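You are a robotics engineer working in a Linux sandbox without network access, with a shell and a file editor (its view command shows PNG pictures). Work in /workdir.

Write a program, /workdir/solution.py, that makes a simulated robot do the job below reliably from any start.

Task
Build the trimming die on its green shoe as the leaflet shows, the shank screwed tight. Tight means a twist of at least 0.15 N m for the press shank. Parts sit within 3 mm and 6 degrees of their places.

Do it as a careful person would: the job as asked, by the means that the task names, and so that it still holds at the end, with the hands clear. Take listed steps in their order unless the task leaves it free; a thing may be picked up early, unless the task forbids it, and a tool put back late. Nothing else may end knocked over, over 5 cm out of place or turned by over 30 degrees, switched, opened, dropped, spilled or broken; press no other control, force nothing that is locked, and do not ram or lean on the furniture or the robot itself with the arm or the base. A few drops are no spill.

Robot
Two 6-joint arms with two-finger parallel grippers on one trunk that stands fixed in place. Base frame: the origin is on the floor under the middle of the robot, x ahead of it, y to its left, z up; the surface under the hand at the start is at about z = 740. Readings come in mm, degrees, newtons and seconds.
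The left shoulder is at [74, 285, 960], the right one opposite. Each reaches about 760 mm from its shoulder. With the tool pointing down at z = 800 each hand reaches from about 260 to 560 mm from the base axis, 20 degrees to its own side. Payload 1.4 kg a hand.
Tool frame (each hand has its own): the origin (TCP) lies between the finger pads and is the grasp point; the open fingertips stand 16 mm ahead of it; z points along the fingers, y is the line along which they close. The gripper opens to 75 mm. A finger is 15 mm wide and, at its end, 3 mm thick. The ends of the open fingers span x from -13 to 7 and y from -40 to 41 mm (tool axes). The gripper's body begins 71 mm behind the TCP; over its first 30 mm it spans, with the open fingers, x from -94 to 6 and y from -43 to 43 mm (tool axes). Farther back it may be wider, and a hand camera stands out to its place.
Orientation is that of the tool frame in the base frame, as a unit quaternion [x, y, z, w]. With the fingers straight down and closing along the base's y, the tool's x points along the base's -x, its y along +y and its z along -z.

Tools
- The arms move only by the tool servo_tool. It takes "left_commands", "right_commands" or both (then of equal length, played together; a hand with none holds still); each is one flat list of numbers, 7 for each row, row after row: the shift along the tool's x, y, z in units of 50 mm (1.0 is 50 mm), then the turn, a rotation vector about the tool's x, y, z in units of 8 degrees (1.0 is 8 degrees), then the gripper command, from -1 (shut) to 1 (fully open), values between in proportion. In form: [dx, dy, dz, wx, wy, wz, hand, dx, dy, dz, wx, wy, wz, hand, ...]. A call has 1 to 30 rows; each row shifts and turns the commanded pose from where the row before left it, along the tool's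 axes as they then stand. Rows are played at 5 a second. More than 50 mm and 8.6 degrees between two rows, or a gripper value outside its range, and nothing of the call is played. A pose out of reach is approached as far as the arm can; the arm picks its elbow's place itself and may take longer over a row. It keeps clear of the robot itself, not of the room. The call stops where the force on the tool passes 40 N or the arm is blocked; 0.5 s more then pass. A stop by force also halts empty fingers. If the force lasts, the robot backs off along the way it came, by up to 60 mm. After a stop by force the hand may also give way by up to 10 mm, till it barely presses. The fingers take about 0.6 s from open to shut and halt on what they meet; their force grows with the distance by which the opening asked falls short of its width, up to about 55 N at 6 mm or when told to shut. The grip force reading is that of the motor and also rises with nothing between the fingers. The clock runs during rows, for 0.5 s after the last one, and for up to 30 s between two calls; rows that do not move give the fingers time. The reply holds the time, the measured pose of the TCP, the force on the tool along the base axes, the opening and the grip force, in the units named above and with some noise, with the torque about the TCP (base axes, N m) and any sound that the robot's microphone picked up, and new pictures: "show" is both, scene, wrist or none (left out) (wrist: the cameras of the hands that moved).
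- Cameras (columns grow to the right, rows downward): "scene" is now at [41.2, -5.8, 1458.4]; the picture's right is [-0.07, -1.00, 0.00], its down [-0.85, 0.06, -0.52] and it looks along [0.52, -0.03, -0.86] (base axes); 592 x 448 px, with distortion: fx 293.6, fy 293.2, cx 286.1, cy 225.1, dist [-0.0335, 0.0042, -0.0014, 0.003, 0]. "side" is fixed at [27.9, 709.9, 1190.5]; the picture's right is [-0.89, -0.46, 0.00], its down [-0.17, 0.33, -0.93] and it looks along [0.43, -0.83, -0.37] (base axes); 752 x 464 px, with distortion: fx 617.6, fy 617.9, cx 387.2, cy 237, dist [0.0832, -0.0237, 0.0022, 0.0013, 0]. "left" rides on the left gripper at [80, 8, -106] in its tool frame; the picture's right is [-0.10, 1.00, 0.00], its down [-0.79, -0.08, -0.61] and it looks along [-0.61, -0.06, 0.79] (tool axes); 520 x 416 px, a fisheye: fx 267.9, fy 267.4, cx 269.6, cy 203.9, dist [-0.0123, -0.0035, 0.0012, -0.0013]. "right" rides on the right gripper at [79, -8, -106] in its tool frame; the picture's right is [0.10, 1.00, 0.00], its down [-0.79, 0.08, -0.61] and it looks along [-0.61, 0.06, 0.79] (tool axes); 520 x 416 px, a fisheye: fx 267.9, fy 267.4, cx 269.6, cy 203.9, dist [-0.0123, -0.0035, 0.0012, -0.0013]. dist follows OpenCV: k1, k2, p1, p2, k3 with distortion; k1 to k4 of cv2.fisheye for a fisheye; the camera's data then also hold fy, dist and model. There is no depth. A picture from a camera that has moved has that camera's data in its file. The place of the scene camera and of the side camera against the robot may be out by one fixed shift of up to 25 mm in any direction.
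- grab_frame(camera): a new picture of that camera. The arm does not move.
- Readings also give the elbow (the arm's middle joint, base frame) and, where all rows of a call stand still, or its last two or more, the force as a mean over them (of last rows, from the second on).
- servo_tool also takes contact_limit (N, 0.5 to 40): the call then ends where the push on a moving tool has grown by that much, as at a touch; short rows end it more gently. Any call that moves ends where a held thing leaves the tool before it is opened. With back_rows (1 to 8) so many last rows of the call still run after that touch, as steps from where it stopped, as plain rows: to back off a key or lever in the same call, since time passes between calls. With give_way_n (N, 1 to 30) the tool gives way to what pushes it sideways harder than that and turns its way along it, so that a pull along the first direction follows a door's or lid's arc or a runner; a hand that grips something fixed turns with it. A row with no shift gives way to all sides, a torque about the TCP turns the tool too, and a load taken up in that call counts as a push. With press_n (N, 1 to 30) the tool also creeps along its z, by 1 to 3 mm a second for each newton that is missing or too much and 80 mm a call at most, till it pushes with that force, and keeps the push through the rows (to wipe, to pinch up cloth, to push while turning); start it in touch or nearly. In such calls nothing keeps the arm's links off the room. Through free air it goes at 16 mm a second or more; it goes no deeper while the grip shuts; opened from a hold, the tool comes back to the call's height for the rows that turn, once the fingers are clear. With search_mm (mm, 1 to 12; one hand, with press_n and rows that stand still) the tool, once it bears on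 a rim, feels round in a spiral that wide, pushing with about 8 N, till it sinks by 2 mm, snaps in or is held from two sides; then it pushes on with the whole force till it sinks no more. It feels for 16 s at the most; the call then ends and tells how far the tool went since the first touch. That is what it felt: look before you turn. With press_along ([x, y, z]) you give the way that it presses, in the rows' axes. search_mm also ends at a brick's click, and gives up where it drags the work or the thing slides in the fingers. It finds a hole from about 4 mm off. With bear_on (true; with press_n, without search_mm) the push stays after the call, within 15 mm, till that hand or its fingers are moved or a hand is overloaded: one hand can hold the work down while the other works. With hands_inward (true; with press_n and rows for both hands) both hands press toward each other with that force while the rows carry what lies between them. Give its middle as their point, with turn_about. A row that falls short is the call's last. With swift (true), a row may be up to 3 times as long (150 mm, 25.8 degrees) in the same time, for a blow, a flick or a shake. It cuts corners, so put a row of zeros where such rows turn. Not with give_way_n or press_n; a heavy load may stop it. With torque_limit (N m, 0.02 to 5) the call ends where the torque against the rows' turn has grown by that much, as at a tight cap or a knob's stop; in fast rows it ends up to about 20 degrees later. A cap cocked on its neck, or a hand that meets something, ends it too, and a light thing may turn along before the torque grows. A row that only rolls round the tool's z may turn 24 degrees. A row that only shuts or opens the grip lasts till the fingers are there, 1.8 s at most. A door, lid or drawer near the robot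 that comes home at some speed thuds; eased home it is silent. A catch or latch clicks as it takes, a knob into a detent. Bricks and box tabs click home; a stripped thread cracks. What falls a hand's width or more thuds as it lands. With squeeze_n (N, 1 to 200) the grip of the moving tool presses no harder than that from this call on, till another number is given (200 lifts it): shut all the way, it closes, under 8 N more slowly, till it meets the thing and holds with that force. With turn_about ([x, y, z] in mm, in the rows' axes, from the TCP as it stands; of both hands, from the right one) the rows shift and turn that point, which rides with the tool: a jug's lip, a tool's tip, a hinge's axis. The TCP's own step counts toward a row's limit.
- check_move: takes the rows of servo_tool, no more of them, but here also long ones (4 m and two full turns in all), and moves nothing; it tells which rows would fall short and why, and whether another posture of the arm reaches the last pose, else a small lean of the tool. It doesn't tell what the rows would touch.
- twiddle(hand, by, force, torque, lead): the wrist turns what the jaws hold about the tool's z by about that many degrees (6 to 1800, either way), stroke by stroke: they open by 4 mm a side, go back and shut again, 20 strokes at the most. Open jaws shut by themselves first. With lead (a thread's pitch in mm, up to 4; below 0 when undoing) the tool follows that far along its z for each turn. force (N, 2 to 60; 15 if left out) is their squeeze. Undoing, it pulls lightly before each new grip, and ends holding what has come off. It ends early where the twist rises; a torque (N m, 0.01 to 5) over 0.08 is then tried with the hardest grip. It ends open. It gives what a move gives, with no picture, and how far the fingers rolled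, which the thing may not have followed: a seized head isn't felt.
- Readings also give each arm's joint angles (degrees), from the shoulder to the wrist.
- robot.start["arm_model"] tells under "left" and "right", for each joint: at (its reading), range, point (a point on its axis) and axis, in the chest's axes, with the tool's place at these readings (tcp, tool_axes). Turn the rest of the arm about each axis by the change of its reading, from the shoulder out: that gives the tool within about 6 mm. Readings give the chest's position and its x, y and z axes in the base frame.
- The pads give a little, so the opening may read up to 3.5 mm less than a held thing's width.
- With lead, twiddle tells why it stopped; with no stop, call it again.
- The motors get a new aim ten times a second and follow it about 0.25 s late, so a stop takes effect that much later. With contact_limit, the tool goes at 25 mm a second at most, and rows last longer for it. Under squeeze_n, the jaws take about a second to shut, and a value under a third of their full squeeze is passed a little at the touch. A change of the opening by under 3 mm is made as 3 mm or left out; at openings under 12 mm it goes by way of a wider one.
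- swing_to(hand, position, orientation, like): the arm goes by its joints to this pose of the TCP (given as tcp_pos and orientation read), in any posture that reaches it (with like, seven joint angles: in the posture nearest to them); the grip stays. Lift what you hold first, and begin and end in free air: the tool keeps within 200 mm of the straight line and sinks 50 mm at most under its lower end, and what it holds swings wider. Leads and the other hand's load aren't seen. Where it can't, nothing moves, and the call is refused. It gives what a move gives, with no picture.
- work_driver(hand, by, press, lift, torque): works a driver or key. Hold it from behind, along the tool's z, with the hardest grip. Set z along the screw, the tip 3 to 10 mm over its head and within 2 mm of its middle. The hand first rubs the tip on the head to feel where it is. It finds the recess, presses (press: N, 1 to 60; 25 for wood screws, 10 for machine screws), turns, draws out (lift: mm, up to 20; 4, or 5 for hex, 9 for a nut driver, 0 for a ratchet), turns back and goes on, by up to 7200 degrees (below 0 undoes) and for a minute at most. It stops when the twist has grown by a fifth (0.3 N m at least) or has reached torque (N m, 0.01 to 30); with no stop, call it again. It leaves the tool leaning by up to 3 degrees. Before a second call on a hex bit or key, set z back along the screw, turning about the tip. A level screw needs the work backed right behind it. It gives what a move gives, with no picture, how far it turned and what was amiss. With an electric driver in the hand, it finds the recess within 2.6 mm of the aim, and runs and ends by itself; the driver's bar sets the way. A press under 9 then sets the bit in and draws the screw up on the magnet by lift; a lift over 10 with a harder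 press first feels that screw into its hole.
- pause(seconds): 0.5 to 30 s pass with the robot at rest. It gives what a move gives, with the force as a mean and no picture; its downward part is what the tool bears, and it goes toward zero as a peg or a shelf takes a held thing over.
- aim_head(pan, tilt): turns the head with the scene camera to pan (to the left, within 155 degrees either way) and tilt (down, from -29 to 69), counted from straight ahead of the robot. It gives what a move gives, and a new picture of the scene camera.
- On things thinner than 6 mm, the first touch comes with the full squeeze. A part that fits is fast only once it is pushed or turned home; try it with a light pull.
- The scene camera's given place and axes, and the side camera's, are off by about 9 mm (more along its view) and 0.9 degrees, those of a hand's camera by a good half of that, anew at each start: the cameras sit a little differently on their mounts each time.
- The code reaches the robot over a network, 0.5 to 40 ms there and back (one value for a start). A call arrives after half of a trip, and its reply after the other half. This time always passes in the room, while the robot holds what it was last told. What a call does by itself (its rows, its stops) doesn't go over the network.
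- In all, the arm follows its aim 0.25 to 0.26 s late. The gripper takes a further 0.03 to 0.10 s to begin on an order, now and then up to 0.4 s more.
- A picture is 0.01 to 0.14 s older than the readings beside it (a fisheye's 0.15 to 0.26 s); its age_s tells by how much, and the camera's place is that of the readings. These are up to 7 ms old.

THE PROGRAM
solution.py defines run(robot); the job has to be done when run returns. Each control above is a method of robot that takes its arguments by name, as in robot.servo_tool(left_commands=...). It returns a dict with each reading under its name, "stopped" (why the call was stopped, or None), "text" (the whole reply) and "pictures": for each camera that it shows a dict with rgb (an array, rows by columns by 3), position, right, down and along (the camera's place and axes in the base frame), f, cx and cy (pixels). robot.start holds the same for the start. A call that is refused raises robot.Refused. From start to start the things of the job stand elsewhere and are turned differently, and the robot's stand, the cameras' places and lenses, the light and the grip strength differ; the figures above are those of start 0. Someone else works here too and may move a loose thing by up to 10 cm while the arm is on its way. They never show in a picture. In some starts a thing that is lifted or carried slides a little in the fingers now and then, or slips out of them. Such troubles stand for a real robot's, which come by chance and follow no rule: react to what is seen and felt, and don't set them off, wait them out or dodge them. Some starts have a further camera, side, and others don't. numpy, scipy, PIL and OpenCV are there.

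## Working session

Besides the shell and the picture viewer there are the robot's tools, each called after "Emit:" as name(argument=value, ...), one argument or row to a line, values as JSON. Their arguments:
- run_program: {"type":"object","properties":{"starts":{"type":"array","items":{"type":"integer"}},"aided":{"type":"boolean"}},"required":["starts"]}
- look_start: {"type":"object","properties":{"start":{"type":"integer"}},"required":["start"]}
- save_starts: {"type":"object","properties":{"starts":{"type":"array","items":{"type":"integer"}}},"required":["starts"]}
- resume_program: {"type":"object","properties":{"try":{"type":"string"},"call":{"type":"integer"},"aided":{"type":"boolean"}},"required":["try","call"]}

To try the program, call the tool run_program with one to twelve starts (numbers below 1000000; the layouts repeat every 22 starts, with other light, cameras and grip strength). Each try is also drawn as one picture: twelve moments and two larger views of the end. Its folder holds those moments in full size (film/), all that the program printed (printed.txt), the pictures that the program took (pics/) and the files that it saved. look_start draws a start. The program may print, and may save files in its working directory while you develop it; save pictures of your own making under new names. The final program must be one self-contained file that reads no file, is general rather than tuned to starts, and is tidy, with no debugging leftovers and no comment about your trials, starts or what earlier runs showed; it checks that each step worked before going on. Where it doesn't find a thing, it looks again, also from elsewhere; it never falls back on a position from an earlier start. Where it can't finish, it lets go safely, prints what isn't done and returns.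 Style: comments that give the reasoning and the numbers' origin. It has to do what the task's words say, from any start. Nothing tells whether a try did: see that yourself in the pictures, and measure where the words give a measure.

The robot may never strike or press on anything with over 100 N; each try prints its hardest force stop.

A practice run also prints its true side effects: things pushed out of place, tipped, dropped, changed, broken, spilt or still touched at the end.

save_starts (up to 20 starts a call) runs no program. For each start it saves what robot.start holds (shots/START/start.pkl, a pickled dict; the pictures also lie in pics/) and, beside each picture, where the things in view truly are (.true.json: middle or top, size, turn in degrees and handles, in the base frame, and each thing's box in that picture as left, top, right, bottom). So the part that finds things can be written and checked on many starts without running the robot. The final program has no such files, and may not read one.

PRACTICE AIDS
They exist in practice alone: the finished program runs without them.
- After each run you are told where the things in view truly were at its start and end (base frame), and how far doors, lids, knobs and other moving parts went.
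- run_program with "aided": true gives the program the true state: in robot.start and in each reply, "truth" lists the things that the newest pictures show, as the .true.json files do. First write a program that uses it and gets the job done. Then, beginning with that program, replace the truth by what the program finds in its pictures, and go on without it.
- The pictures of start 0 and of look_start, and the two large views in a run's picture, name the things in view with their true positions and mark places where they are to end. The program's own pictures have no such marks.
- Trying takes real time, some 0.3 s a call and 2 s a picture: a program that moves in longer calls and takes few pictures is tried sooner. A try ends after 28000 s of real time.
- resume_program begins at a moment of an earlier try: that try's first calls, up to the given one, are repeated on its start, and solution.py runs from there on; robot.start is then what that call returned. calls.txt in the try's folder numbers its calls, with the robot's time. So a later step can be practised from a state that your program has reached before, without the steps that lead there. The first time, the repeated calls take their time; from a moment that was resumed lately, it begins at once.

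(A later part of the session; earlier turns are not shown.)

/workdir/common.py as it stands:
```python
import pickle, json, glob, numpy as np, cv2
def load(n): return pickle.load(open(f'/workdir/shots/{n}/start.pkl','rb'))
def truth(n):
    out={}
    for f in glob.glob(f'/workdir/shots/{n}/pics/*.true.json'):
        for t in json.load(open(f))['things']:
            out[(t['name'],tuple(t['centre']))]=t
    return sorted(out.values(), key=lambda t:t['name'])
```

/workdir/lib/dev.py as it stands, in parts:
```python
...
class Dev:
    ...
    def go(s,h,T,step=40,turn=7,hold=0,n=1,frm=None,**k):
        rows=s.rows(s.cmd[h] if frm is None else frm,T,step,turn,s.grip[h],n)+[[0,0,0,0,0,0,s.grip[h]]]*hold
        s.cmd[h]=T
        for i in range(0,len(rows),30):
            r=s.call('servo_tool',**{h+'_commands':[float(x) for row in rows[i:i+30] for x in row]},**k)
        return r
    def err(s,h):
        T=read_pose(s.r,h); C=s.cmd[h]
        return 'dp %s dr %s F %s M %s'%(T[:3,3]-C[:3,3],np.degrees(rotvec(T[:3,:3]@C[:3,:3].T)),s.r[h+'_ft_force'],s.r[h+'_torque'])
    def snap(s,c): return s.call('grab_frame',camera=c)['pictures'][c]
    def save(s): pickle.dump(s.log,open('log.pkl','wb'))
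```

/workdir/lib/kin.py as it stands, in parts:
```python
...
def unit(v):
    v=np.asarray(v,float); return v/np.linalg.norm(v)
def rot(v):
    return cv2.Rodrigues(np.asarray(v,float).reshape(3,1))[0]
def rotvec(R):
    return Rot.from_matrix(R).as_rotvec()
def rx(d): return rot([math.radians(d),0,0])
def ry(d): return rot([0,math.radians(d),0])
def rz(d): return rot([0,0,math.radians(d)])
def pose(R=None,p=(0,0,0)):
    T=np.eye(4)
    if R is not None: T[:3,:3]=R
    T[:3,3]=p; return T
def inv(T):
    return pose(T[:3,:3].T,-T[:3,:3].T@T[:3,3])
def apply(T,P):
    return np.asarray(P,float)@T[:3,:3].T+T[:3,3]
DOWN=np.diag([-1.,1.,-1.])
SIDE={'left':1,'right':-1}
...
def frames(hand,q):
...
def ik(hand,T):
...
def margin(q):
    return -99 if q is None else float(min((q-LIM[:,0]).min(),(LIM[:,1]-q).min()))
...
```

View /workdir/tmp/a.png

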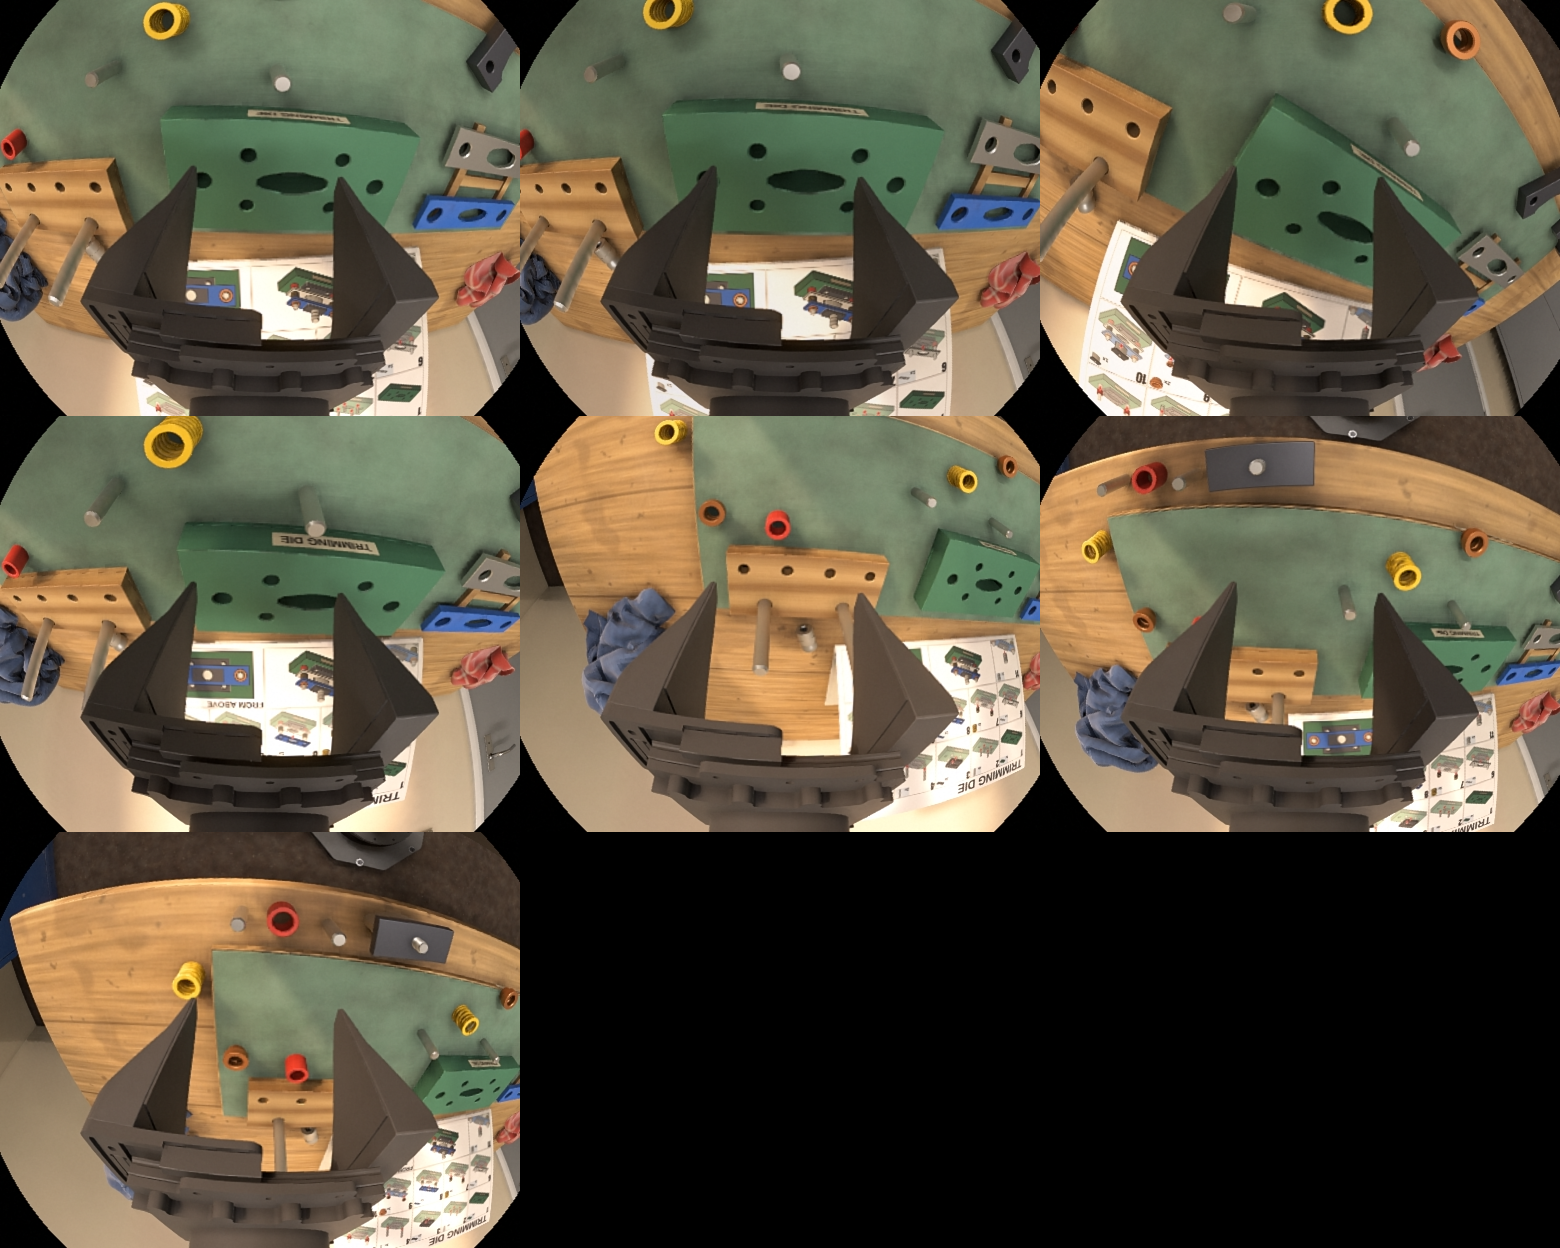

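```bash
cd /workdir; cat > tmp/k2.py <<'E'
import sys; sys.path[:0]=['/workdir','/workdir/lib']
from common import *; from kin import *
np.set_printoptions(precision=2,suppress=True,linewidth=200)
L=pickle.load(open('runs/005_start13/log.pkl','rb'))
h='right'
def jac(h,q):
    F=frames(h,q); s=SIDE[h]; p=F[-1][:3,3]
    ax=[-s*F[0][:3,2],F[1][:3,1],F[2][:3,1],F[3][:3,1],s*F[4][:3,0],s*F[5][:3,2]]
    return np.array([np.r_[np.cross(a,p-f[:3,3])/1000,a] for a,f in zip(ax,F)]).T
E=[];Tq=[]
pq=None
for l in L[4:69]:
    qc=ik(h,l['cmd'][h]); q=ik(h,l['T'][h]); r=l['r']
    tau=jac(h,q).T@np.r_[r[h+'_ft_force'],r[h+'_torque']]
    print(l['n'],'cmd-q',qc-q,'dq',(q-pq) if pq is not None else '','tau',tau); pq=q
    E.append(np.radians(qc-q));Tq.append(tau)
E=np.array(E);Tq=np.array(Tq)
for j in range(6): print(j,np.polyfit(E[:,j],Tq[:,j],1),np.corrcoef(E[:,j],Tq[:,j])[0,1])
E
python3 tmp/k2.py | (head -42; echo; tail -6)
```

```text
5 cmd-q [ 0.29  1.02 -0.95 -0.03  0.51  0.4 ] dq  tau [ 0.02  0.97  2.01  1.79  0.1  -0.26]
6 cmd-q [ 0.3   0.88 -0.8  -0.05  0.51  0.42] dq [-0.01  0.14 -0.16  0.02 -0.   -0.01] tau [ 0.09  1.04  1.61  1.27  0.03 -0.12]
7 cmd-q [ 0.3   0.88 -0.8  -0.05  0.51  0.42] dq [0. 0. 0. 0. 0. 0.] tau [ 0.02  0.81  1.49  1.28  0.02 -0.14]
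8 cmd-q [ 0.3   0.88 -0.8  -0.05  0.51  0.42] dq [0. 0. 0. 0. 0. 0.] tau [ 0.29  0.54  1.28  1.22 -0.03 -0.19]
9 cmd-q [ 0.29  0.62 -0.52  0.08  0.55  0.4 ] dq [-0.02  0.42 -0.58  0.   -0.04 -0.02] tau [-0.28  0.85  1.41  1.15  0.17 -0.17]
10 cmd-q [ 0.21  0.65 -0.46  0.14  0.34  0.32] dq [ 0.05  0.14 -0.36  0.08  0.21  0.05] tau [-0.18 -0.37 -0.48 -0.33 -0.02 -0.01]
11 cmd-q [ 0.23  0.53 -0.26  0.01  0.5   0.34] dq [-0.05  0.29 -0.51  0.26 -0.16 -0.05] tau [-0.09  0.7   1.52  1.41  0.06 -0.21]
12 cmd-q [ 0.15  1.02 -1.15  0.51  0.44  0.26] dq [ 0.02 -0.16  0.27 -0.21  0.06  0.02] tau [-0.21  1.03  1.51  1.16  0.19 -0.18]
13 cmd-q [ 0.09  0.64 -0.35  0.18  0.38  0.2 ] dq [ 0.    0.72 -1.43  0.61  0.06  0.  ] tau [ 0.22  0.75  1.37  1.21 -0.04 -0.16]
14 cmd-q [ 0.11  0.68 -0.55  0.35  0.38  0.11] dq [-0.14  0.68 -1.1   0.43 -0.   -0.03] tau [-0.11  0.14  0.06 -0.02 -0.01  0.02]
15 cmd-q [ 0.07  0.51 -0.26  0.23  0.38  0.07] dq [ 0.07 -0.01  0.04 -0.03  0.    0.07] tau [-0.55  0.82  1.19  0.93  0.18 -0.14]
16 cmd-q [0.1  0.33 0.07 0.08 0.38 0.1 ] dq [0. 0. 0. 0. 0. 0.] tau [-0.19  0.46  0.92  0.86  0.08 -0.12]
17 cmd-q [ 0.1  -0.01  0.6  -0.21  0.44  0.21] dq [ 0.06 -0.01  0.11  0.   -0.06 -0.05] tau [-0.53 -0.88 -1.06 -0.71  0.08  0.05]
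18 cmd-q [ 0.16 -0.29  0.73 -0.42  0.51  0.28] dq [-0.   -0.07  0.5  -0.08 -0.07 -0.  ] tau [-0.41 -0.7  -0.99 -0.76  0.04  0.03]
19 cmd-q [ 0.26 -0.7   0.45 -0.39  0.5   0.37] dq [ 0.03 -0.26  1.52 -0.59  0.01  0.02] tau [-0.21 -0.7  -1.42 -1.28 -0.    0.09]
20 cmd-q [ 0.28 -1.4   1.06 -0.72  0.47  0.4 ] dq [ 0.09  0.05  0.57 -0.21  0.03  0.09] tau [-0.2   0.17 -0.21 -0.38  0.07 -0.01]
21 cmd-q [ 0.3  -1.17  0.69 -0.47  0.41  0.42] dq [ 0.03 -0.14  0.2  -0.17  0.06  0.03] tau [-0.46 -0.29 -1.21 -1.32  0.13  0.07]
22 cmd-q [ 0.35 -1.07  0.52 -0.4   0.41  0.47] dq [0. 0. 0. 0. 0. 0.] tau [ 0.1  -0.83 -1.32 -1.06 -0.12  0.08]
23 cmd-q [ 0.23 -1.05  0.45 -0.45  0.47  0.47] dq [ 0.17  0.07 -0.11  0.14 -0.06  0.06] tau [-0.18  0.25 -0.41 -0.7   0.07  0.01]
24 cmd-q [ 0.34 -0.86  0.11 -0.3   0.47  0.45] dq [ 0.    0.   -0.    0.   -0.    0.12] tau [ 0.03 -0.06 -0.53 -0.64 -0.05  0.04]
25 cmd-q [ 0.3  -0.74 -0.1  -0.2   0.48  0.54] dq [ 0.14  0.08 -0.14  0.06 -0.    0.02] tau [-0.13  0.07  0.01 -0.05  0.03 -0.06]
26 cmd-q [ 0.26 -0.2  -0.48  0.15  0.45  0.49] dq [ 0.24 -0.15 -0.34 -0.02  0.03  0.25] tau [ 0.01  0.75  0.83  0.48 -0.01 -0.06]
27 cmd-q [ 0.22 -0.34 -0.21  0.01  0.45  0.45] dq [-0.01  0.04 -0.09  0.05  0.   -0.01] tau [-0.46  0.2   0.36  0.31  0.18 -0.09]
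28 cmd-q [ 0.17 -0.43 -0.06 -0.04  0.45  0.4 ] dq [ 0.   -0.    0.03 -0.02  0.    0.  ] tau [-0.    0.64  0.39  0.01 -0.   -0.01]
29 cmd-q [ 0.1  -0.56  0.19 -0.17  0.45  0.22] dq [-0.04 -0.07  0.11 -0.04 -0.    0.07] tau [-0.12  0.18  0.21  0.12  0.04 -0.07]
30 cmd-q [ 0.08 -0.87  0.74 -0.4   0.45  0.19] dq [-0.08  0.12 -0.2   0.08  0.   -0.08] tau [-0.11 -0.15 -0.27 -0.24  0.04 -0.01]
31 cmd-q [ 0.06 -1.2   1.05 -0.64  0.46 -0.05] dq [-0.19 -0.05  0.38 -0.08 -0.02  0.04] tau [ 0.05  0.38  0.33  0.13 -0.03  0.04]
32 cmd-q [-0.18 -1.4   1.15 -0.7   0.42 -0.29] dq [ 0.03 -0.18  0.58 -0.24  0.04  0.03] tau [-0.44 -0.35 -1.2  -1.27  0.06  0.12]
33 cmd-q [-0.18 -1.39  1.01 -0.58  0.42 -0.29] dq [0. 0. 0. 0. 0. 0.] tau [-0.18 -0.7  -1.23 -1.04 -0.03  0.12]
34 cmd-q [-0.18 -1.38  0.88 -0.45  0.42 -0.29] dq [0. 0. 0. 0. 0. 0.] tau [-0.19 -0.5  -1.33 -1.3  -0.05  0.1 ]
35 cmd-q [-0.14 -1.24  0.78 -0.42  0.52 -0.25] dq [-0.04 -0.12 -0.03  0.09 -0.1  -0.04] tau [ 0.32 -0.34 -1.04 -1.05 -0.2   0.18]
36 cmd-q [-0.16 -1.27  0.63 -0.3   0.42 -0.27] dq [ 0.01  0.06 -0.12  0.13  0.1   0.01] tau [ 0.2  -0.18 -0.62 -0.65 -0.15  0.1 ]
37 cmd-q [-0.15 -1.29  0.43 -0.19  0.48 -0.26] dq [-0.01  0.04 -0.07  0.13 -0.06 -0.01] tau [ 0.14  0.37  0.03 -0.23 -0.08  0.06]
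38 cmd-q [-0.13 -1.18 -0.2   0.08  0.49 -0.24] dq [-0.02 -0.05  0.08  0.23 -0.02 -0.02] tau [ 0.    0.79  0.49  0.02  0.04 -0.  ]
39 cmd-q [-0.17 -1.08 -0.28  0.15  0.44 -0.28] dq [ 0.04 -0.12  0.22 -0.2   0.06  0.04] tau [ 0.25  0.13 -0.05 -0.18 -0.11  0.05]
40 cmd-q [-0.17 -1.09 -0.14  0.02  0.44 -0.28] dq [0. 0. 0. 0. 0. 0.] tau [-0.17  0.07 -0.22 -0.34 -0.01  0.05]
41 cmd-q [-0.15 -1.13  0.16 -0.24  0.44 -0.26] dq [-0.02  0.01 -0.03  0.01  0.   -0.02] tau [ 0.22 -0.18 -0.72 -0.79 -0.15  0.11]
42 cmd-q [-0.15 -1.19  0.47 -0.49  0.44 -0.26] dq [-0.01  0.03 -0.03  0.    0.   -0.01] tau [-0.13 -0.02 -0.72 -0.87 -0.01  0.11]
43 cmd-q [-0.2  -0.99  0.34 -0.3   0.42 -0.31] dq [ 0.06 -0.24  0.67 -0.68  0.02  0.06] tau [-0.25 -1.03 -2.23 -2.03 -0.06  0.2 ]
44 cmd-q [-0.12 -1.09  0.52 -0.48  0.48 -0.23] dq [-0.08  0.06  0.34 -0.3  -0.06 -0.08] tau [ 0.06 -0.62 -1.42 -1.32 -0.14  0.12]
45 cmd-q [-0.05 -0.81 -0.03 -0.24  0.42 -0.05] dq [ 0.08  0.11 -0.15  0.33  0.49 -0.03] tau [ 0.07  0.5   0.22 -0.11 -0.05  0.01]
46 cmd-q [-0.08 -0.42 -0.77  0.17  0.3   0.03] dq [0.18 0.01 0.02 0.16 0.55 0.07] tau [ 0.17  1.08  1.47  1.01 -0.03 -0.12]

0 [-12.88  -0.08] -0.18346476044931068
1 [27.18  0.32] 0.5463809696598853
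2 [-74.13   0.05] -0.6773228268371081
3 [91.98  0.12] 0.5348780615719985
4 [-0.36  0.02] -0.022498771749487296
5 [-8.17  0.01] -0.4112184908502
```

```bash
cd /workdir; cat > solution.py <<'E'
import sys; sys.path.insert(0,'/workdir/lib')
from dev import *
def campose(h,c,look,roll=0):
    # tool pose whose camera sits at c, tool pitched outward by look, rolled
    R=rz(roll)@ry(-look)@DOWN
    return pose(R,np.array(c)-R@np.array([80,8*SIDE[h],-106]))
def run(robot):
    d=Dev(robot); rng=np.random.default_rng(1)
    tr=robot.start['truth']; sh=np.array([t for t in tr if t['name']=='die shoe'][0]['centre'])
    park={h:pose(rz(30*SIDE[h])@DOWN,(290,450*SIDE[h],960)) for h in SIDE}
    for h in SIDE: d.go(h,park[h])
    d.snap('scene')
    for h in SIDE:
        k=0
        while k<36:
            T=pose(rz(rng.uniform(-70,70)-30*SIDE[h])@ry(-rng.uniform(-15,35))@rx(rng.uniform(-25,25))@DOWN,sh+(rng.uniform(-190,10),rng.uniform(-130,130),rng.uniform(75,170)))
            q=ik(h,T)
            if margin(q)<6 or q[2]<45: continue
            pts=apply(T,[(0,0,16),(-100,50,-71),(-100,-50,-71),(95,0,-100)])
            if (pts[:,0]>sh[0]+70).any() or pts[:,2].min()<825: continue
            if ((pts[:,1]<sh[1]-150)&(pts[:,0]>sh[0]+10)&(pts[:,2]<920)).any(): continue
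            c=apply(T,(80,0,-106)); v=unit(sh-c); a=T[:3,:3]@unit((-0.35,0,0.93))
            if v@a<math.cos(math.radians(22)): continue
            ok=True
            D=inv(d.cmd[h])@T; w=rotvec(D[:3,:3])
            for u in np.linspace(0,1,12):
                if margin(ik(h,d.cmd[h]@pose(rot(w*u),D[:3,3]*u)))<3: ok=False
            if not ok: continue
            k+=1
            r=d.go(h,T,hold=2,show='wrist'); print(h,k,d.err(h),r['stopped'],[v for k_,v in r.items() if 'reach' in k_])
        d.go(h,pose(DOWN,(330,200*SIDE[h],950))); d.go(h,park[h])
    d.save()
E
```

```text
(no output)
```

Emit:
run_program(
  starts=[7,13,4],
  aided=true,
)

```text
start 7: the program ran to its end; ended at 188 s after 79 calls; force stops 0; side effects: none; picture: runs/006_start7/film.png
truly, at the start (base frame, mm): die shoe middle [480.0, 80.0, 768.0], turned -90.0 degrees; dowel pin middle [272.0, 68.0, 762.0], turned 38.0 degrees; dowel pin middle [262.0, -160.0, 762.0], turned 178.0 degrees; dowel pin middle [339.0, -288.0, 774.0], turned -146.0 degrees; dowel pin middle [385.0, -236.0, 774.0], turned 23.0 degrees; die block middle [332.0, 426.0, 761.0], turned 76.0 degrees; guide pillar middle [546.0, -135.0, 819.0], turned -90.0 degrees; stop collar middle [479.0, -310.0, 764.0], turned -1.0 degrees; die spring middle [373.0, -121.0, 766.0], turned -23.0 degrees; guide bush middle [321.0, -338.0, 753.0], turned -4.0 degrees; die block middle [295.0, 268.0, 758.0], turned -108.0 degrees; guide pillar middle [546.0, -235.0, 819.0], turned -90.0 degrees; stop collar middle [310.0, -226.0, 764.0], turned 78.0 degrees; die spring middle [430.0, -377.0, 754.0], turned -2.0 degrees; guide bush middle [289.0, -56.0, 749.0], turned -54.0 degrees; stripper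 plate middle [435.0, 340.0, 764.0], turned -90.0 degrees
truly, at the end (base frame, mm): die shoe middle [480.0, 80.0, 768.0], turned -90.0 degrees; dowel pin middle [272.0, 68.0, 762.0], turned 38.0 degrees; dowel pin middle [262.0, -160.0, 762.0], turned 178.0 degrees; dowel pin middle [339.0, -288.0, 774.0], turned -146.0 degrees; dowel pin middle [385.0, -236.0, 774.0], turned 23.0 degrees; die block middle [332.0, 426.0, 761.0], turned 76.0 degrees; guide pillar middle [546.0, -135.0, 819.0], turned -90.0 degrees; stop collar middle [479.0, -310.0, 764.0], turned -1.0 degrees; die spring middle [373.0, -121.0, 766.0], turned -23.0 degrees; guide bush middle [321.0, -338.0, 753.0], turned -4.0 degrees; die block middle [295.0, 268.0, 758.0], turned -108.0 degrees; guide pillar middle [546.0, -235.0, 819.0], turned -90.0 degrees; stop collar middle [310.0, -226.0, 764.0], turned 78.0 degrees; die spring middle [430.0, -377.0, 754.0], turned -2.0 degrees; guide bush middle [289.0, -56.0, 749.0], turned -54.0 degrees; stripper plate middle [435.0, 340.0, 764.0], turned -90.0 degrees
]
right 13 dp [-1.83 -1.23  2.54] dr [-0.05 -0.39 -0.31] F [-2.9, -0.9, 0.1] M [0.03, -0.03, -0.03] None []
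right 14 dp [-0.5  -0.35 -4.11] dr [-0.15  0.84 -0.19] F [2.9, 1.9, 0.5] M [0.05, 0.12, -0.03] None []
right 15 dp [-1.23 -1.39  3.18] dr [-0.07 -0.99  0.68] F [-5.6, -1.6, -1.4] M [-0.05, 0.0, 0.02] None []
right 16 dp [-0.5  -1.04 -3.54] dr [-0.28  0.76  0.42] F [2.9, 1.6, 1.0] M [-0.01, 0.0, 0.08] None []
right 17 dp [-0.86 -1.89  3.23] dr [ 0.75 -0.39  0.34] F [-4.1, -4.2, -2.1] M [0.05, 0.02, 0.01] None []
right 18 dp [-2.29 -0.4  -9.13] dr [-0.39  1.04 -0.4 ] F [4.1, 5.1, 1.3] M [0.03, 0.07, 0.01] None []
right 19 dp [ 0.57  1.12 -4.6 ] dr [-0.34 -0.04 -0.31] F [2.4, 2.8, -0.3] M [-0.02, 0.0, -0.05] None []
right 20 dp [-0.45 -2.45 -5.5 ] dr [-0.58  0.72  0.25] F [1.3, 1.4, -0.1] M [-0.01, -0.01, 0.06] None []
right 21 dp [-1.05 -1.05  3.32] dr [ 0.77  0.02 -0.31] F [-3.3, -3.4, -0.6] M [0.07, 0.03, -0.04] None []
right 22 dp [ 0.35  0.51 -4.61] dr [-0.04  0.39  0.46] F [3.2, 4.8, 0.1] M [-0.03, 0.05, 0.0] None []
right 23 dp [-0.56 -4.35  2.18] dr [-0.15 -0.43  0.07] F [-1.5, -3.4, -0.7] M [0.01, -0.01, 0.03] None []
right 24 dp [ 1.24 -3.19 -4.46] dr [-0.72  0.15 -0.43] F [1.8, 3.6, 1.1] M [-0.05, -0.01, -0.04] None []
right 25 dp [ 1.22  1.97 -1.58] dr [-0.16 -0.27  0.54] F [0.4, 2.1, 0.9] M [0.0, -0.03, 0.01] None []
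right 26 dp [-0.5  -2.24  2.68] dr [0.49 0.03 0.38] F [-1.1, -3.3, -0.2] M [0.04, -0.01, 0.05] None []
right 27 dp [-1.04 -1.52 -4.52] dr [-0.54  0.79 -0.11] F [1.3, 0.9, -0.7] M [-0.1, 0.06, -0.04] None []
right 28 dp [ 0.19 -1.22  3.42] dr [ 0.36 -0.1  -0.27] F [-3.3, -1.8, -0.8] M [0.01, -0.02, -0.04] None []
right 29 dp [-2.   -1.58 -9.57] dr [-0.59  0.8   0.59] F [-0.8, -0.6, -0.8] M [0.0, 0.02, 0.0] None []
right 30 dp [ 1.26  0.94 -4.82] dr [-0.45 -0.17  0.8 ] F [3.2, 2.5, 0.4] M [-0.07, -0.03, 0.01] None []
right 31 dp [-3.86 -2.55 -7.32] dr [-1.24  0.73  0.83] F [1.0, 1.4, -0.7] M [-0.03, 0.0, 0.01] None []
right 32 dp [ 1.99 -2.16  2.85] dr [-0.08 -0.2  -0.79] F [2.1, 1.5, 0.4] M [-0.02, 0.07, -0.01] None []
right 33 dp [-3.82  0.89  4.28] dr [ 0.09 -0.42  0.9 ] F [-2.4, -2.6, -0.8] M [-0.01, -0.05, 0.03] None []
right 34 dp [-2.35 -0.94 -6.86] dr [-0.25  0.61  0.63] F [0.8, 1.4, -0.8] M [0.01, 0.02, 0.04] None []
right 35 dp [-0.18 -1.27 -3.68] dr [-0.67  0.12 -0.36] F [1.8, 2.4, -0.2] M [-0.01, 0.04, -0.06] None []
right 36 dp [-0.09 -1.12 -1.81] dr [-0.74 -0.42  0.38] F [2.3, 1.5, 0.0] M [-0.04, 0.01, 0.0] None []

start 13: the program ran to its end; ended at 180 s after 79 calls; force stops 0; side effects: none; picture: runs/006_start13/film.png
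truly, at the start (base frame, mm): die shoe middle [480.0, 30.0, 768.0], turned -90.0 degrees; dowel pin middle [386.0, -122.0, 774.0], turned 107.0 degrees; dowel pin middle [277.0, -265.0, 762.0], turned -36.0 degrees; dowel pin middle [272.0, -343.0, 762.0], turned 178.0 degrees; dowel pin middle [394.0, 11.0, 774.0], turned 74.0 degrees; die block middle [316.0, 392.0, 761.0], turned -95.0 degrees; guide pillar middle [546.0, -185.0, 819.0], turned -90.0 degrees; stop collar middle [273.0, -308.0, 752.0], turned 78.0 degrees; die spring middle [352.0, -71.0, 766.0], turned -12.0 degrees; guide bush middle [310.0, 0.0, 761.0], turned -16.0 degrees; die block middle [310.0, 229.0, 761.0], turned -29.0 degrees; guide pillar middle [546.0, -285.0, 819.0], turned -90.0 degrees; stop collar middle [443.0, -274.0, 764.0], turned -144.0 degrees; die spring middle [337.0, -391.0, 754.0], turned 35.0 degrees; guide bush middle [430.0, -345.0, 761.0], turned -105.0 degrees; stripper plate middle [435.0, 290.0, 764.0], turned -90.0 degrees
truly, at the end (base frame, mm): die shoe middle [480.0, 30.0, 768.0], turned -90.0 degrees; dowel pin middle [386.0, -122.0, 774.0], turned 107.0 degrees; dowel pin middle [277.0, -265.0, 762.0], turned -36.0 degrees; dowel pin middle [272.0, -343.0, 762.0], turned 178.0 degrees; dowel pin middle [394.0, 11.0, 774.0], turned 74.0 degrees; die block middle [316.0, 392.0, 761.0], turned -95.0 degrees; guide pillar middle [546.0, -185.0, 819.0], turned -90.0 degrees; stop collar middle [273.0, -308.0, 752.0], turned 78.0 degrees; die spring middle [352.0, -71.0, 766.0], turned -12.0 degrees; guide bush middle [310.0, 0.0, 761.0], turned -16.0 degrees; die block middle [310.0, 229.0, 761.0], turned -29.0 degrees; guide pillar middle [546.0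, -285.0, 819.0], turned -90.0 degrees; stop collar middle [443.0, -274.0, 764.0], turned -144.0 degrees; die spring middle [337.0, -391.0, 754.0], turned 35.0 degrees; guide bush middle [430.0, -345.0, 761.0], turned -105.0 degrees; stripper plate middle [435.0, 290.0, 764.0], turned -90.0 degrees
ne []
right 13 dp [ 2.28  0.71 -1.82] dr [-0.7   0.24 -0.76] F [2.3, 2.6, -0.9] M [-0.04, 0.01, -0.05] None []
right 14 dp [-0.08 -0.8   2.49] dr [0.61 0.19 0.24] F [-2.7, -4.8, -2.0] M [0.01, 0.02, 0.06] None []
right 15 dp [-0.25 -0.1  -4.18] dr [-0.65  0.45 -0.53] F [2.6, 3.3, -1.5] M [-0.04, 0.04, -0.06] None []
right 16 dp [ 2.57  1.6  -3.72] dr [-0.66 -0.58  0.11] F [1.1, 1.7, 0.5] M [-0.03, -0.05, -0.03] None []
right 17 dp [-1.73 -0.03  1.54] dr [-0.13 -0.35 -0.58] F [-2.9, -0.6, -0.2] M [-0.02, -0.04, -0.06] None []
right 18 dp [ 0.6   0.45 -3.31] dr [ 0.25  0.81 -0.45] F [4.0, 2.5, -0.8] M [0.04, 0.05, -0.01] None []
right 19 dp [-1.23  0.21  2.28] dr [-0.14 -0.8   0.36] F [-4.3, -0.4, -1.2] M [-0.05, -0.06, 0.02] None []
right 20 dp [ 0.2   0.36 -3.84] dr [0.24 0.65 0.34] F [2.8, 1.9, 0.4] M [0.04, 0.02, 0.05] None []
right 21 dp [-1.16 -1.09  2.53] dr [ 0.62 -0.27  0.13] F [-2.6, -3.1, -1.7] M [0.03, 0.01, 0.04] None []
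right 22 dp [-1.89  0.7  -9.43] dr [-0.33  1.36 -0.26] F [3.2, 5.0, 1.2] M [0.03, 0.04, 0.0] None []
right 23 dp [ 1.47  0.92 -4.2 ] dr [-0.5  -0.08 -0.15] F [2.6, 0.7, -0.2] M [-0.01, -0.04, -0.04] None []
right 24 dp [-1.29 -0.98  4.38] dr [0.63 0.03 0.16] F [-5.0, -2.7, -1.8] M [0.05, 0.01, 0.04] None []
right 25 dp [-0.67 -1.2   2.07] dr [0.48 0.15 0.42] F [-3.9, -4.5, -0.4] M [0.01, 0.0, 0.0] None []
right 26 dp [-0.85  0.05 -3.9 ] dr [-0.86  0.45 -0.28] F [1.9, 2.3, -1.7] M [-0.03, 0.04, -0.06] None []
right 27 dp [-1.25 -0.85  2.42] dr [ 0.67  0.08 -0.81] F [-3.9, -3.2, -1.3] M [0.06, 0.0, 0.01] None []
right 28 dp [ 2.25  2.51 -3.41] dr [0.28 0.43 0.57] F [3.0, 2.2, -0.8] M [0.07, 0.04, 0.03] None []
right 29 dp [ 1.74 -3.15  2.78] dr [-0.1  -0.53 -0.16] F [-1.2, -3.9, -1.3] M [0.02, -0.06, 0.03] None []
right 30 dp [ 1.14  0.31 -2.56] dr [-0.59  0.32 -0.75] F [2.0, 1.9, -0.4] M [-0.04, 0.01, -0.04] None []
right 31 dp [ 4.32  2.87 -0.48] dr [-0.04 -0.9  -0.02] F [2.4, 2.0, 0.8] M [0.0, -0.09, -0.02] None []
right 32 dp [-0.3  -1.34  0.78] dr [0.5  0.13 0.12] F [0.0, -2.8, 0.3] M [0.03, 0.03, 0.04] None []
right 33 dp [-4.14 -2.92 -4.32] dr [-0.95  0.84 -0.66] F [-0.6, 0.5, -1.3] M [-0.06, 0.02, -0.04] None []
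right 34 dp [-0.51  0.18  4.02] dr [ 0.68  0.13 -0.55] F [-3.5, -1.5, -1.0] M [0.06, 0.02, -0.06] None []
right 35 dp [-1.1   0.12 -5.27] dr [-0.12  0.9   0.27] F [1.8, 1.2, -1.4] M [0.06, 0.02, 0.01] None []
right 36 dp [-1.34 -0.06 -2.02] dr [-0.71  0.01  0.43] F [-0.8, -0.3, -0.6] M [-0.05, -0.04, 0.05] None []

start 4: the program ran to its end; ended at 181 s after 79 calls; force stops 0; side effects: none; picture: runs/006_start4/film.png
truly, at the start (base frame, mm): die shoe middle [427.0, 19.0, 768.0], turned -74.0 degrees; dowel pin middle [588.0, -312.0, 762.0], turned -65.0 degrees; dowel pin middle [297.0, -30.0, 774.0], turned 83.0 degrees; dowel pin middle [347.0, -211.0, 774.0], turned 35.0 degrees; dowel pin middle [310.0, -401.0, 762.0], turned 15.0 degrees; die block middle [246.0, 369.0, 761.0], turned -135.0 degrees; guide pillar middle [480.0, -161.0, 819.0], turned -90.0 degrees; stop collar middle [208.0, -79.0, 752.0], turned -178.0 degrees; die spring middle [385.0, -380.0, 753.0], turned -177.0 degrees; guide bush middle [305.0, 107.0, 761.0], turned -63.0 degrees; die block middle [345.0, 460.0, 759.0], turned -180.0 degrees; guide pillar middle [480.0, -261.0, 819.0], turned -90.0 degrees; stop collar middle [557.0, -256.0, 752.0], turned 140.0 degrees; die spring middle [325.0, -176.0, 766.0], turned 178.0 degrees; guide bush middle [227.0, -336.0, 750.0], turned -105.0 degrees; stripper plate middle [369.0, 314.0, 764.0], turned -90.0 degrees
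truly, at the end (base frame, mm): die shoe middle [427.0, 19.0, 768.0], turned -74.0 degrees; dowel pin middle [588.0, -312.0, 762.0], turned -65.0 degrees; dowel pin middle [297.0, -30.0, 774.0], turned 83.0 degrees; dowel pin middle [347.0, -211.0, 774.0], turned 35.0 degrees; dowel pin middle [310.0, -401.0, 762.0], turned 15.0 degrees; die block middle [246.0, 369.0, 761.0], turned -135.0 degrees; guide pillar middle [480.0, -161.0, 819.0], turned -90.0 degrees; stop collar middle [208.0, -79.0, 752.0], turned -178.0 degrees; die spring middle [385.0, -380.0, 753.0], turned -177.0 degrees; guide bush middle [305.0, 107.0, 761.0], turned -63.0 degrees; die block middle [345.0, 460.0, 759.0], turned -180.0 degrees; guide pillar middle [480.0, -261.0, 819.0], turned -90.0 degrees; stop collar middle [557.0, -256.0, 752.0], turned 140.0 degrees; die spring middle [325.0, -176.0, 766.0], turned 178.0 degrees; guide bush middle [227.0, -336.0, 750.0], turned -105.0 degrees; stripper plate middle [369.0, 314.0, 764.0], turned -90.0 degrees
dp [ -1.88  -1.39 -10.15] dr [-1.08  0.09 -0.2 ] F [-1.2, -0.3, -1.9] M [0.02, 0.03, -0.02] None []
right 14 dp [ 0.04 -1.26  3.76] dr [-0.14 -1.14 -0.19] F [-4.4, -3.4, -2.4] M [-0.02, -0.04, -0.01] None []
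right 15 dp [-0.83 -0.27 -7.16] dr [-0.74  0.74  0.12] F [2.7, 3.0, 0.8] M [-0.04, 0.05, 0.01] None []
right 16 dp [ 2.11 -1.81  2.99] dr [ 0.6  -0.65  0.21] F [-4.0, -5.4, -0.9] M [0.03, -0.03, 0.05] None []
right 17 dp [-1.07  0.77 -7.2 ] dr [-1.08  0.46 -0.06] F [2.4, 4.0, 0.3] M [-0.02, -0.01, -0.05] None []
right 18 dp [ 0.99  0.11 -5.51] dr [0.05 0.28 0.34] F [2.5, 2.8, 0.3] M [0.01, 0.0, 0.01] None []
right 19 dp [ 2.08 -0.19 -1.42] dr [-0.72  0.24 -0.65] F [1.4, 2.6, -0.3] M [-0.03, 0.0, 0.0] None []
right 20 dp [-0.81 -1.17  1.61] dr [ 0.04 -0.84  0.87] F [-3.1, -2.4, -0.2] M [0.01, -0.06, 0.05] None []
right 21 dp [ 1.42 -0.9  -7.11] dr [-0.48  0.81 -0.18] F [1.8, 4.3, 0.6] M [0.02, 0.05, 0.03] None []
right 22 dp [-0.25  1.   -2.88] dr [-0.64  0.21 -0.38] F [1.4, 2.4, 0.1] M [-0.02, -0.02, -0.05] None []
right 23 dp [ 2.87  0.8  -2.62] dr [-0.66 -0.34  0.47] F [1.3, 0.8, -0.7] M [-0.01, -0.04, 0.02] None []
right 24 dp [-1.23  0.27  2.54] dr [-0.11 -0.53 -0.36] F [-0.6, -0.6, -0.3] M [-0.01, 0.0, -0.03] None []
right 25 dp [-0.6   0.35 -3.31] dr [ 0.04  1.12 -0.41] F [2.6, 1.4, 0.0] M [0.01, 0.03, -0.03] None []
right 26 dp [-0.03 -0.19  1.68] dr [-0.24 -0.88  0.46] F [-3.9, -1.3, -1.2] M [-0.02, -0.06, 0.08] None []
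right 27 dp [ 1.1  -0.94 -2.64] dr [-0.12  0.56  0.39] F [2.4, 1.3, 0.0] M [-0.02, 0.07, 0.03] None []
right 28 dp [ 0.74 -1.39  1.63] dr [ 0.85 -0.26  0.24] F [-2.2, -2.5, -0.7] M [0.05, -0.02, 0.01] None []
right 29 dp [-1.79  1.4  -5.33] dr [-0.13  1.21 -0.21] F [2.5, 3.0, -0.2] M [0.02, 0.04, -0.02] None []
right 30 dp [ 1.47  2.02 -0.9 ] dr [-0.26 -0.03  0.02] F [0.5, 1.0, -0.3] M [-0.01, -0.02, -0.04] None []
right 31 dp [-0.09 -2.58  4.18] dr [ 0.44 -0.27  0.11] F [-3.4, -3.0, -1.1] M [0.05, 0.0, 0.07] None []
right 32 dp [-0.37 -1.2   2.37] dr [ 0.56 -0.19  0.35] F [-0.3, -3.3, -1.3] M [0.03, 0.03, 0.06] None []
right 33 dp [-1.25  0.25 -4.  ] dr [-0.81  0.59 -0.23] F [3.0, 2.8, -1.1] M [-0.05, -0.02, -0.07] None []
right 34 dp [ 1.9  -1.98  2.79] dr [ 0.73 -0.13 -0.4 ] F [-2.6, -3.6, -0.3] M [0.04, 0.03, -0.03] None []
right 35 dp [ 1.55 -0.25 -5.78] dr [-0.73  0.43 -0.26] F [2.4, 2.4, 1.6] M [-0.04, 0.03, -0.03] None []
right 36 dp [ 2.45  2.61 -2.01] dr [0.06 0.4  0.5 ] F [1.8, 1.0, -0.6] M [0.04, 0.04, 0.03] None []
```

```bash
cd /workdir; for d in runs/006*; do stat -c '%y %n' $d/solution.py $d/pics/000_scene.png $d/log.pkl $d/film.png; done; df -h /workdir | tail -1; python3 -c "
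import cv2,glob,numpy as np
fs=sorted(glob.glob('runs/006_start7/pics/0*_left.png'))+sorted(glob.glob('runs/006_start7/pics/0*_right.png')); ims=[cv2.imread(f) for f in fs[2::6]]
cv2.imwrite('tmp/a.png',np.vstack([np.hstack(ims[i:i+3]) for i in (0,3,6)]))
im=cv2.imread('runs/005_start13/pics/072_right.png'); cv2.imwrite('tmp/b.png',cv2.resize(im[40:250,130:440],None,fx=4,fy=4,interpolation=cv2.INTER_CUBIC))
"
```

```text
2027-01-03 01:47:29.612698633 +0000 runs/006_start13/solution.py
1970-01-01 00:00:00.000000000 +0000 runs/006_start13/pics/000_scene.png
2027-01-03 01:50:09.935408490 +0000 runs/006_start13/log.pkl
1970-01-01 00:00:00.000000000 +0000 runs/006_start13/film.png
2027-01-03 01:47:29.493950948 +0000 runs/006_start4/solution.py
1970-01-01 00:00:00.000000000 +0000 runs/006_start4/pics/000_scene.png
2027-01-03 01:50:09.999408493 +0000 runs/006_start4/log.pkl
1970-01-01 00:00:00.000000000 +0000 runs/006_start4/film.png
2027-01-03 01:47:29.765550343 +0000 runs/006_start7/solution.py
1970-01-01 00:00:00.000000000 +0000 runs/006_start7/pics/000_scene.png
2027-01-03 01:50:17.623408814 +0000 runs/006_start7/log.pkl
1970-01-01 00:00:00.000000000 +0000 runs/006_start7/film.png
/dev/vda        252G  1.7G   80G   3% /[ WARN:0@0.153] global loadsave.cpp:275 findDecoder imread_('runs/005_start13/pics/072_right.png'): can't open/read file: check file path/integrity
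Traceback (most recent call last):
  File "<string>", line 5, in <module>
    im=cv2.imread('runs/005_start13/pics/072_right.png'); cv2.imwrite('tmp/b.png',cv2.resize(im[40:250,130:440],None,fx=4,fy=4,interpolation=cv2.INTER_CUBIC))
                                                                                             ~~^^^^^^^^^^^^^^^^
TypeError: 'NoneType' object is not subscriptable
```

View /workdir/tmp/a.png

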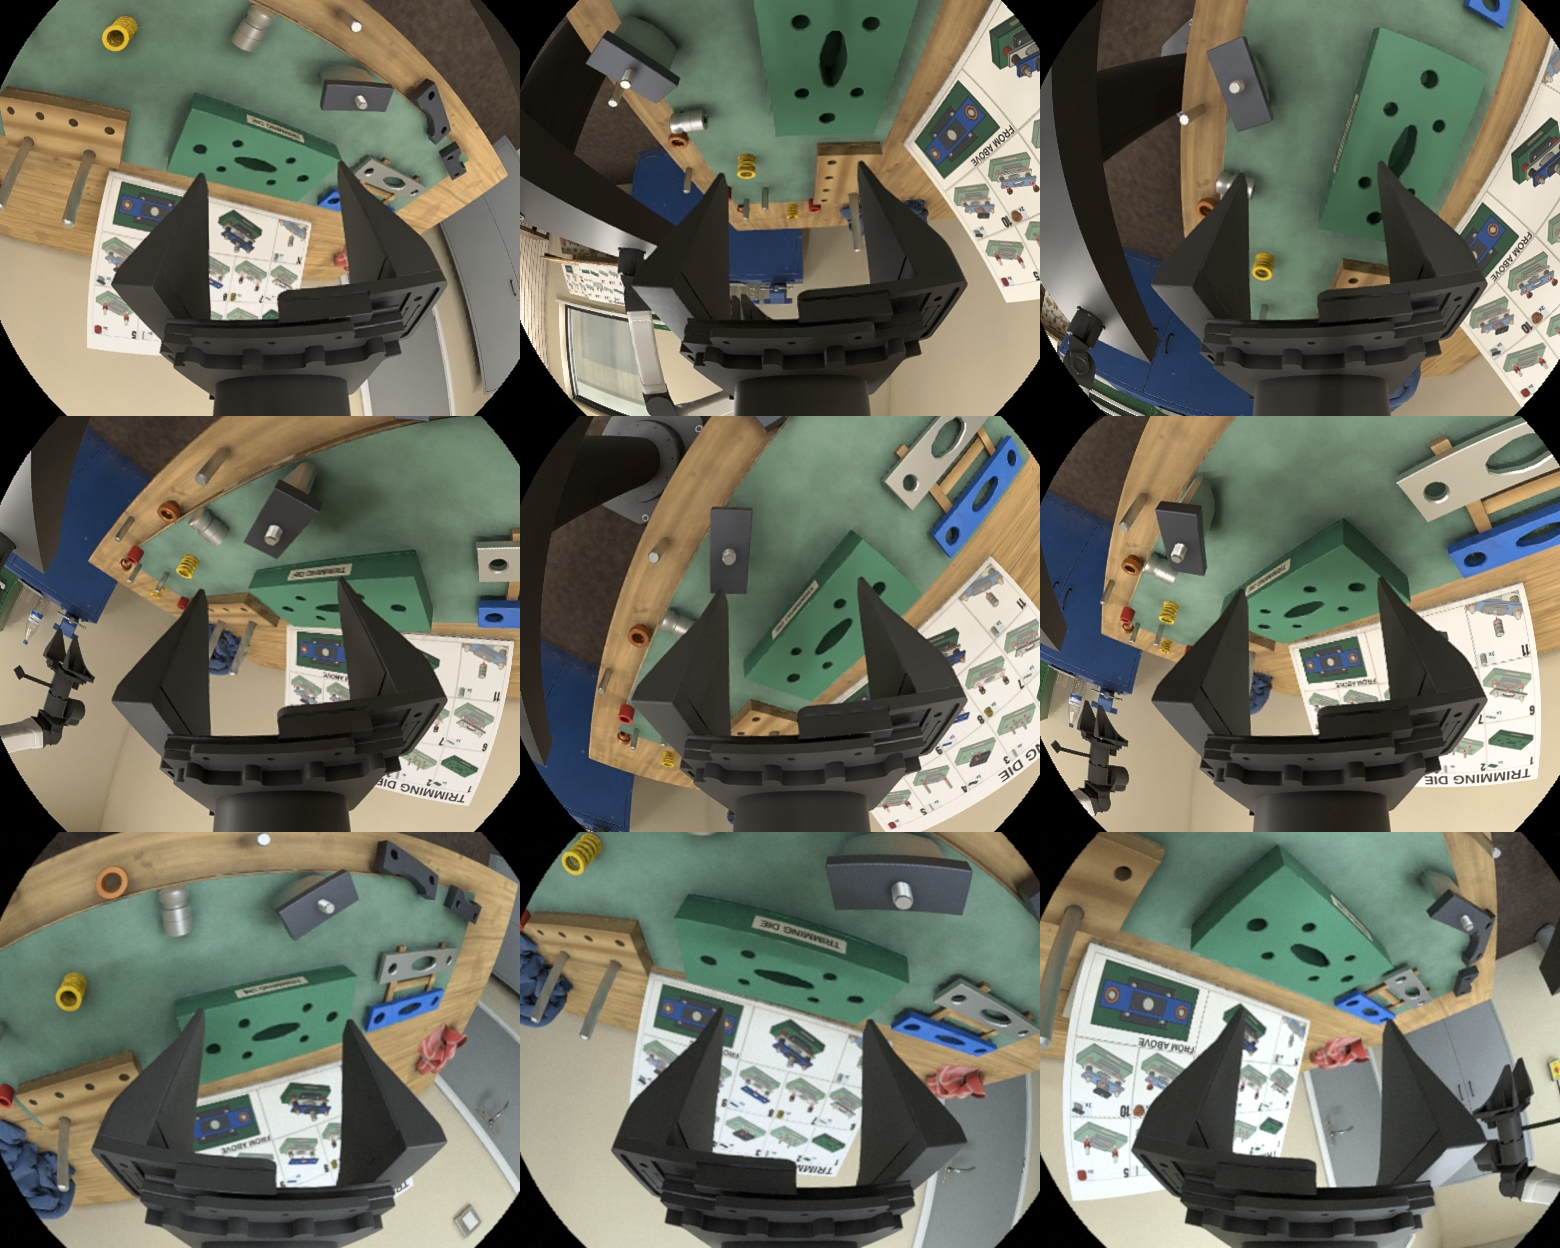

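View /workdir/tmp/b.png

```text
The path /workdir/tmp/b.png does not exist. Please provide a valid path.
```

```bash
cd /workdir; cat > lib/vis.py <<'E'
from kin import *
class Shot:
    """A picture with its lens; T is the camera's pose (x right, y down, z along)."""
    def __init__(s,pic,T=None):
        s.rgb=pic['rgb']; s.f=np.array([pic['f'],pic.get('fy',pic['f'])]); s.c=np.array([pic['cx'],pic['cy']])
        s.k=np.asarray(pic.get('dist',[0]*5),float); s.fish=pic.get('model')=='fisheye'
        R=np.c_[pic['right'],pic['down'],pic['along']]; u,_,v=np.linalg.svd(R)
        s.T0=pose(u@v,pic['position']); s.T=s.T0 if T is None else T
        s.img=s.rgb.astype(np.float32)
    def lens(s,P):
        P=np.asarray(P,float); k=s.k
        if s.fish:
            r=np.hypot(P[...,0],P[...,1])+1e-9; t=np.arctan2(r,P[...,2]); t2=np.minimum(t*t,2.5)
            return P[...,:2]*(t*(1+t2*(k[0]+t2*(k[1]+t2*(k[2]+t2*k[3]))))/r)[...,None]*s.f+s.c
        z=np.maximum(P[...,2],1e-3); x=P[...,0]/z; y=P[...,1]/z; r2=np.minimum(x*x+y*y,3); g=1+r2*(k[0]+r2*(k[1]+r2*k[4]))
        return np.stack([x*g+2*k[2]*x*y+k[3]*(r2+2*x*x),y*g+k[2]*(r2+2*y*y)+2*k[3]*x*y],-1)*s.f+s.c
    def px(s,P,T=None):
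        T=s.T if T is None else T
        return s.lens((np.asarray(P,float)-T[:3,3])@T[:3,:3])
    def ray(s,uv):
        uv=np.asarray(uv,float); m=(uv-s.c)/s.f
        if s.fish:
            d=np.linalg.norm(m,axis=-1)+1e-9; t=d.copy(); k=s.k
            for _ in range(6): t2=t*t; t=d/(1+t2*(k[0]+t2*(k[1]+t2*(k[2]+t2*k[3]))))
            v=np.concatenate([m*(np.sin(t)/d)[...,None],np.cos(t)[...,None]],-1)
        else:
            v=np.concatenate([m,np.ones_like(m[...,:1])],-1)
            for _ in range(8): v[...,:2]+=(uv-s.lens(v))/s.f
            v/=np.linalg.norm(v,axis=-1,keepdims=True)
        return v@s.T[:3,:3].T
    def on_level(s,uv,z):
        v=s.ray(uv); return s.T[:3,3]+v*((z-s.T[2,3])/v[...,2])[...,None]
    def at(s,uv,img=None):
        uv=np.asarray(uv,np.float32); img=s.img if img is None else img
        sh=uv.shape[:-1]; u=uv.reshape(-1,sh[-1] if len(sh)>1 else 1,2)
        return cv2.remap(img,u[...,0],u[...,1],cv2.INTER_LINEAR,borderMode=cv2.BORDER_REPLICATE).reshape(sh+img.shape[2:])
    def plan_view(s,T,w,h,res):
        g=np.stack(np.meshgrid(np.arange(-w/2,w/2,res),np.arange(h/2,-h/2,-res),[0.]),-1)[:,:,0]
        uv=s.px(apply(T,g)).astype(np.float32)
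        return cv2.remap(s.rgb,uv[...,0],uv[...,1],cv2.INTER_CUBIC)
E
cat > tmp/v0.py <<'E'
import sys; sys.path[:0]=['/workdir','/workdir/lib']
from common import *; from vis import *
L=pickle.load(open('runs/005_start13/log.pkl','rb'))
s=Shot(L[71]['r']['pictures']['right'])
cv2.imwrite('tmp/b.png',cv2.resize(s.rgb[40:250,130:440,::-1],None,fx=4,fy=4,interpolation=cv2.INTER_CUBIC))
L=pickle.load(open('runs/006_start7/log.pkl','rb'))
ims=[]
for l in L[3:]:
    for h,p in l['r']['pictures'].items():
        s=Shot(p); im=s.plan_view(pose(rz(-90),(480,80,784)),280,180,1.0)[:,:,::-1].copy()
        cv2.rectangle(im,(35,35),(245,145),(0,0,255),1); ims.append(im)
ims=ims[:10]+ims[36:46]
cv2.imwrite('tmp/a.png',np.vstack([np.hstack(ims[i:i+5]) for i in range(0,20,5)]))
E
python3 tmp/v0.py
```

```text
(no output)
```

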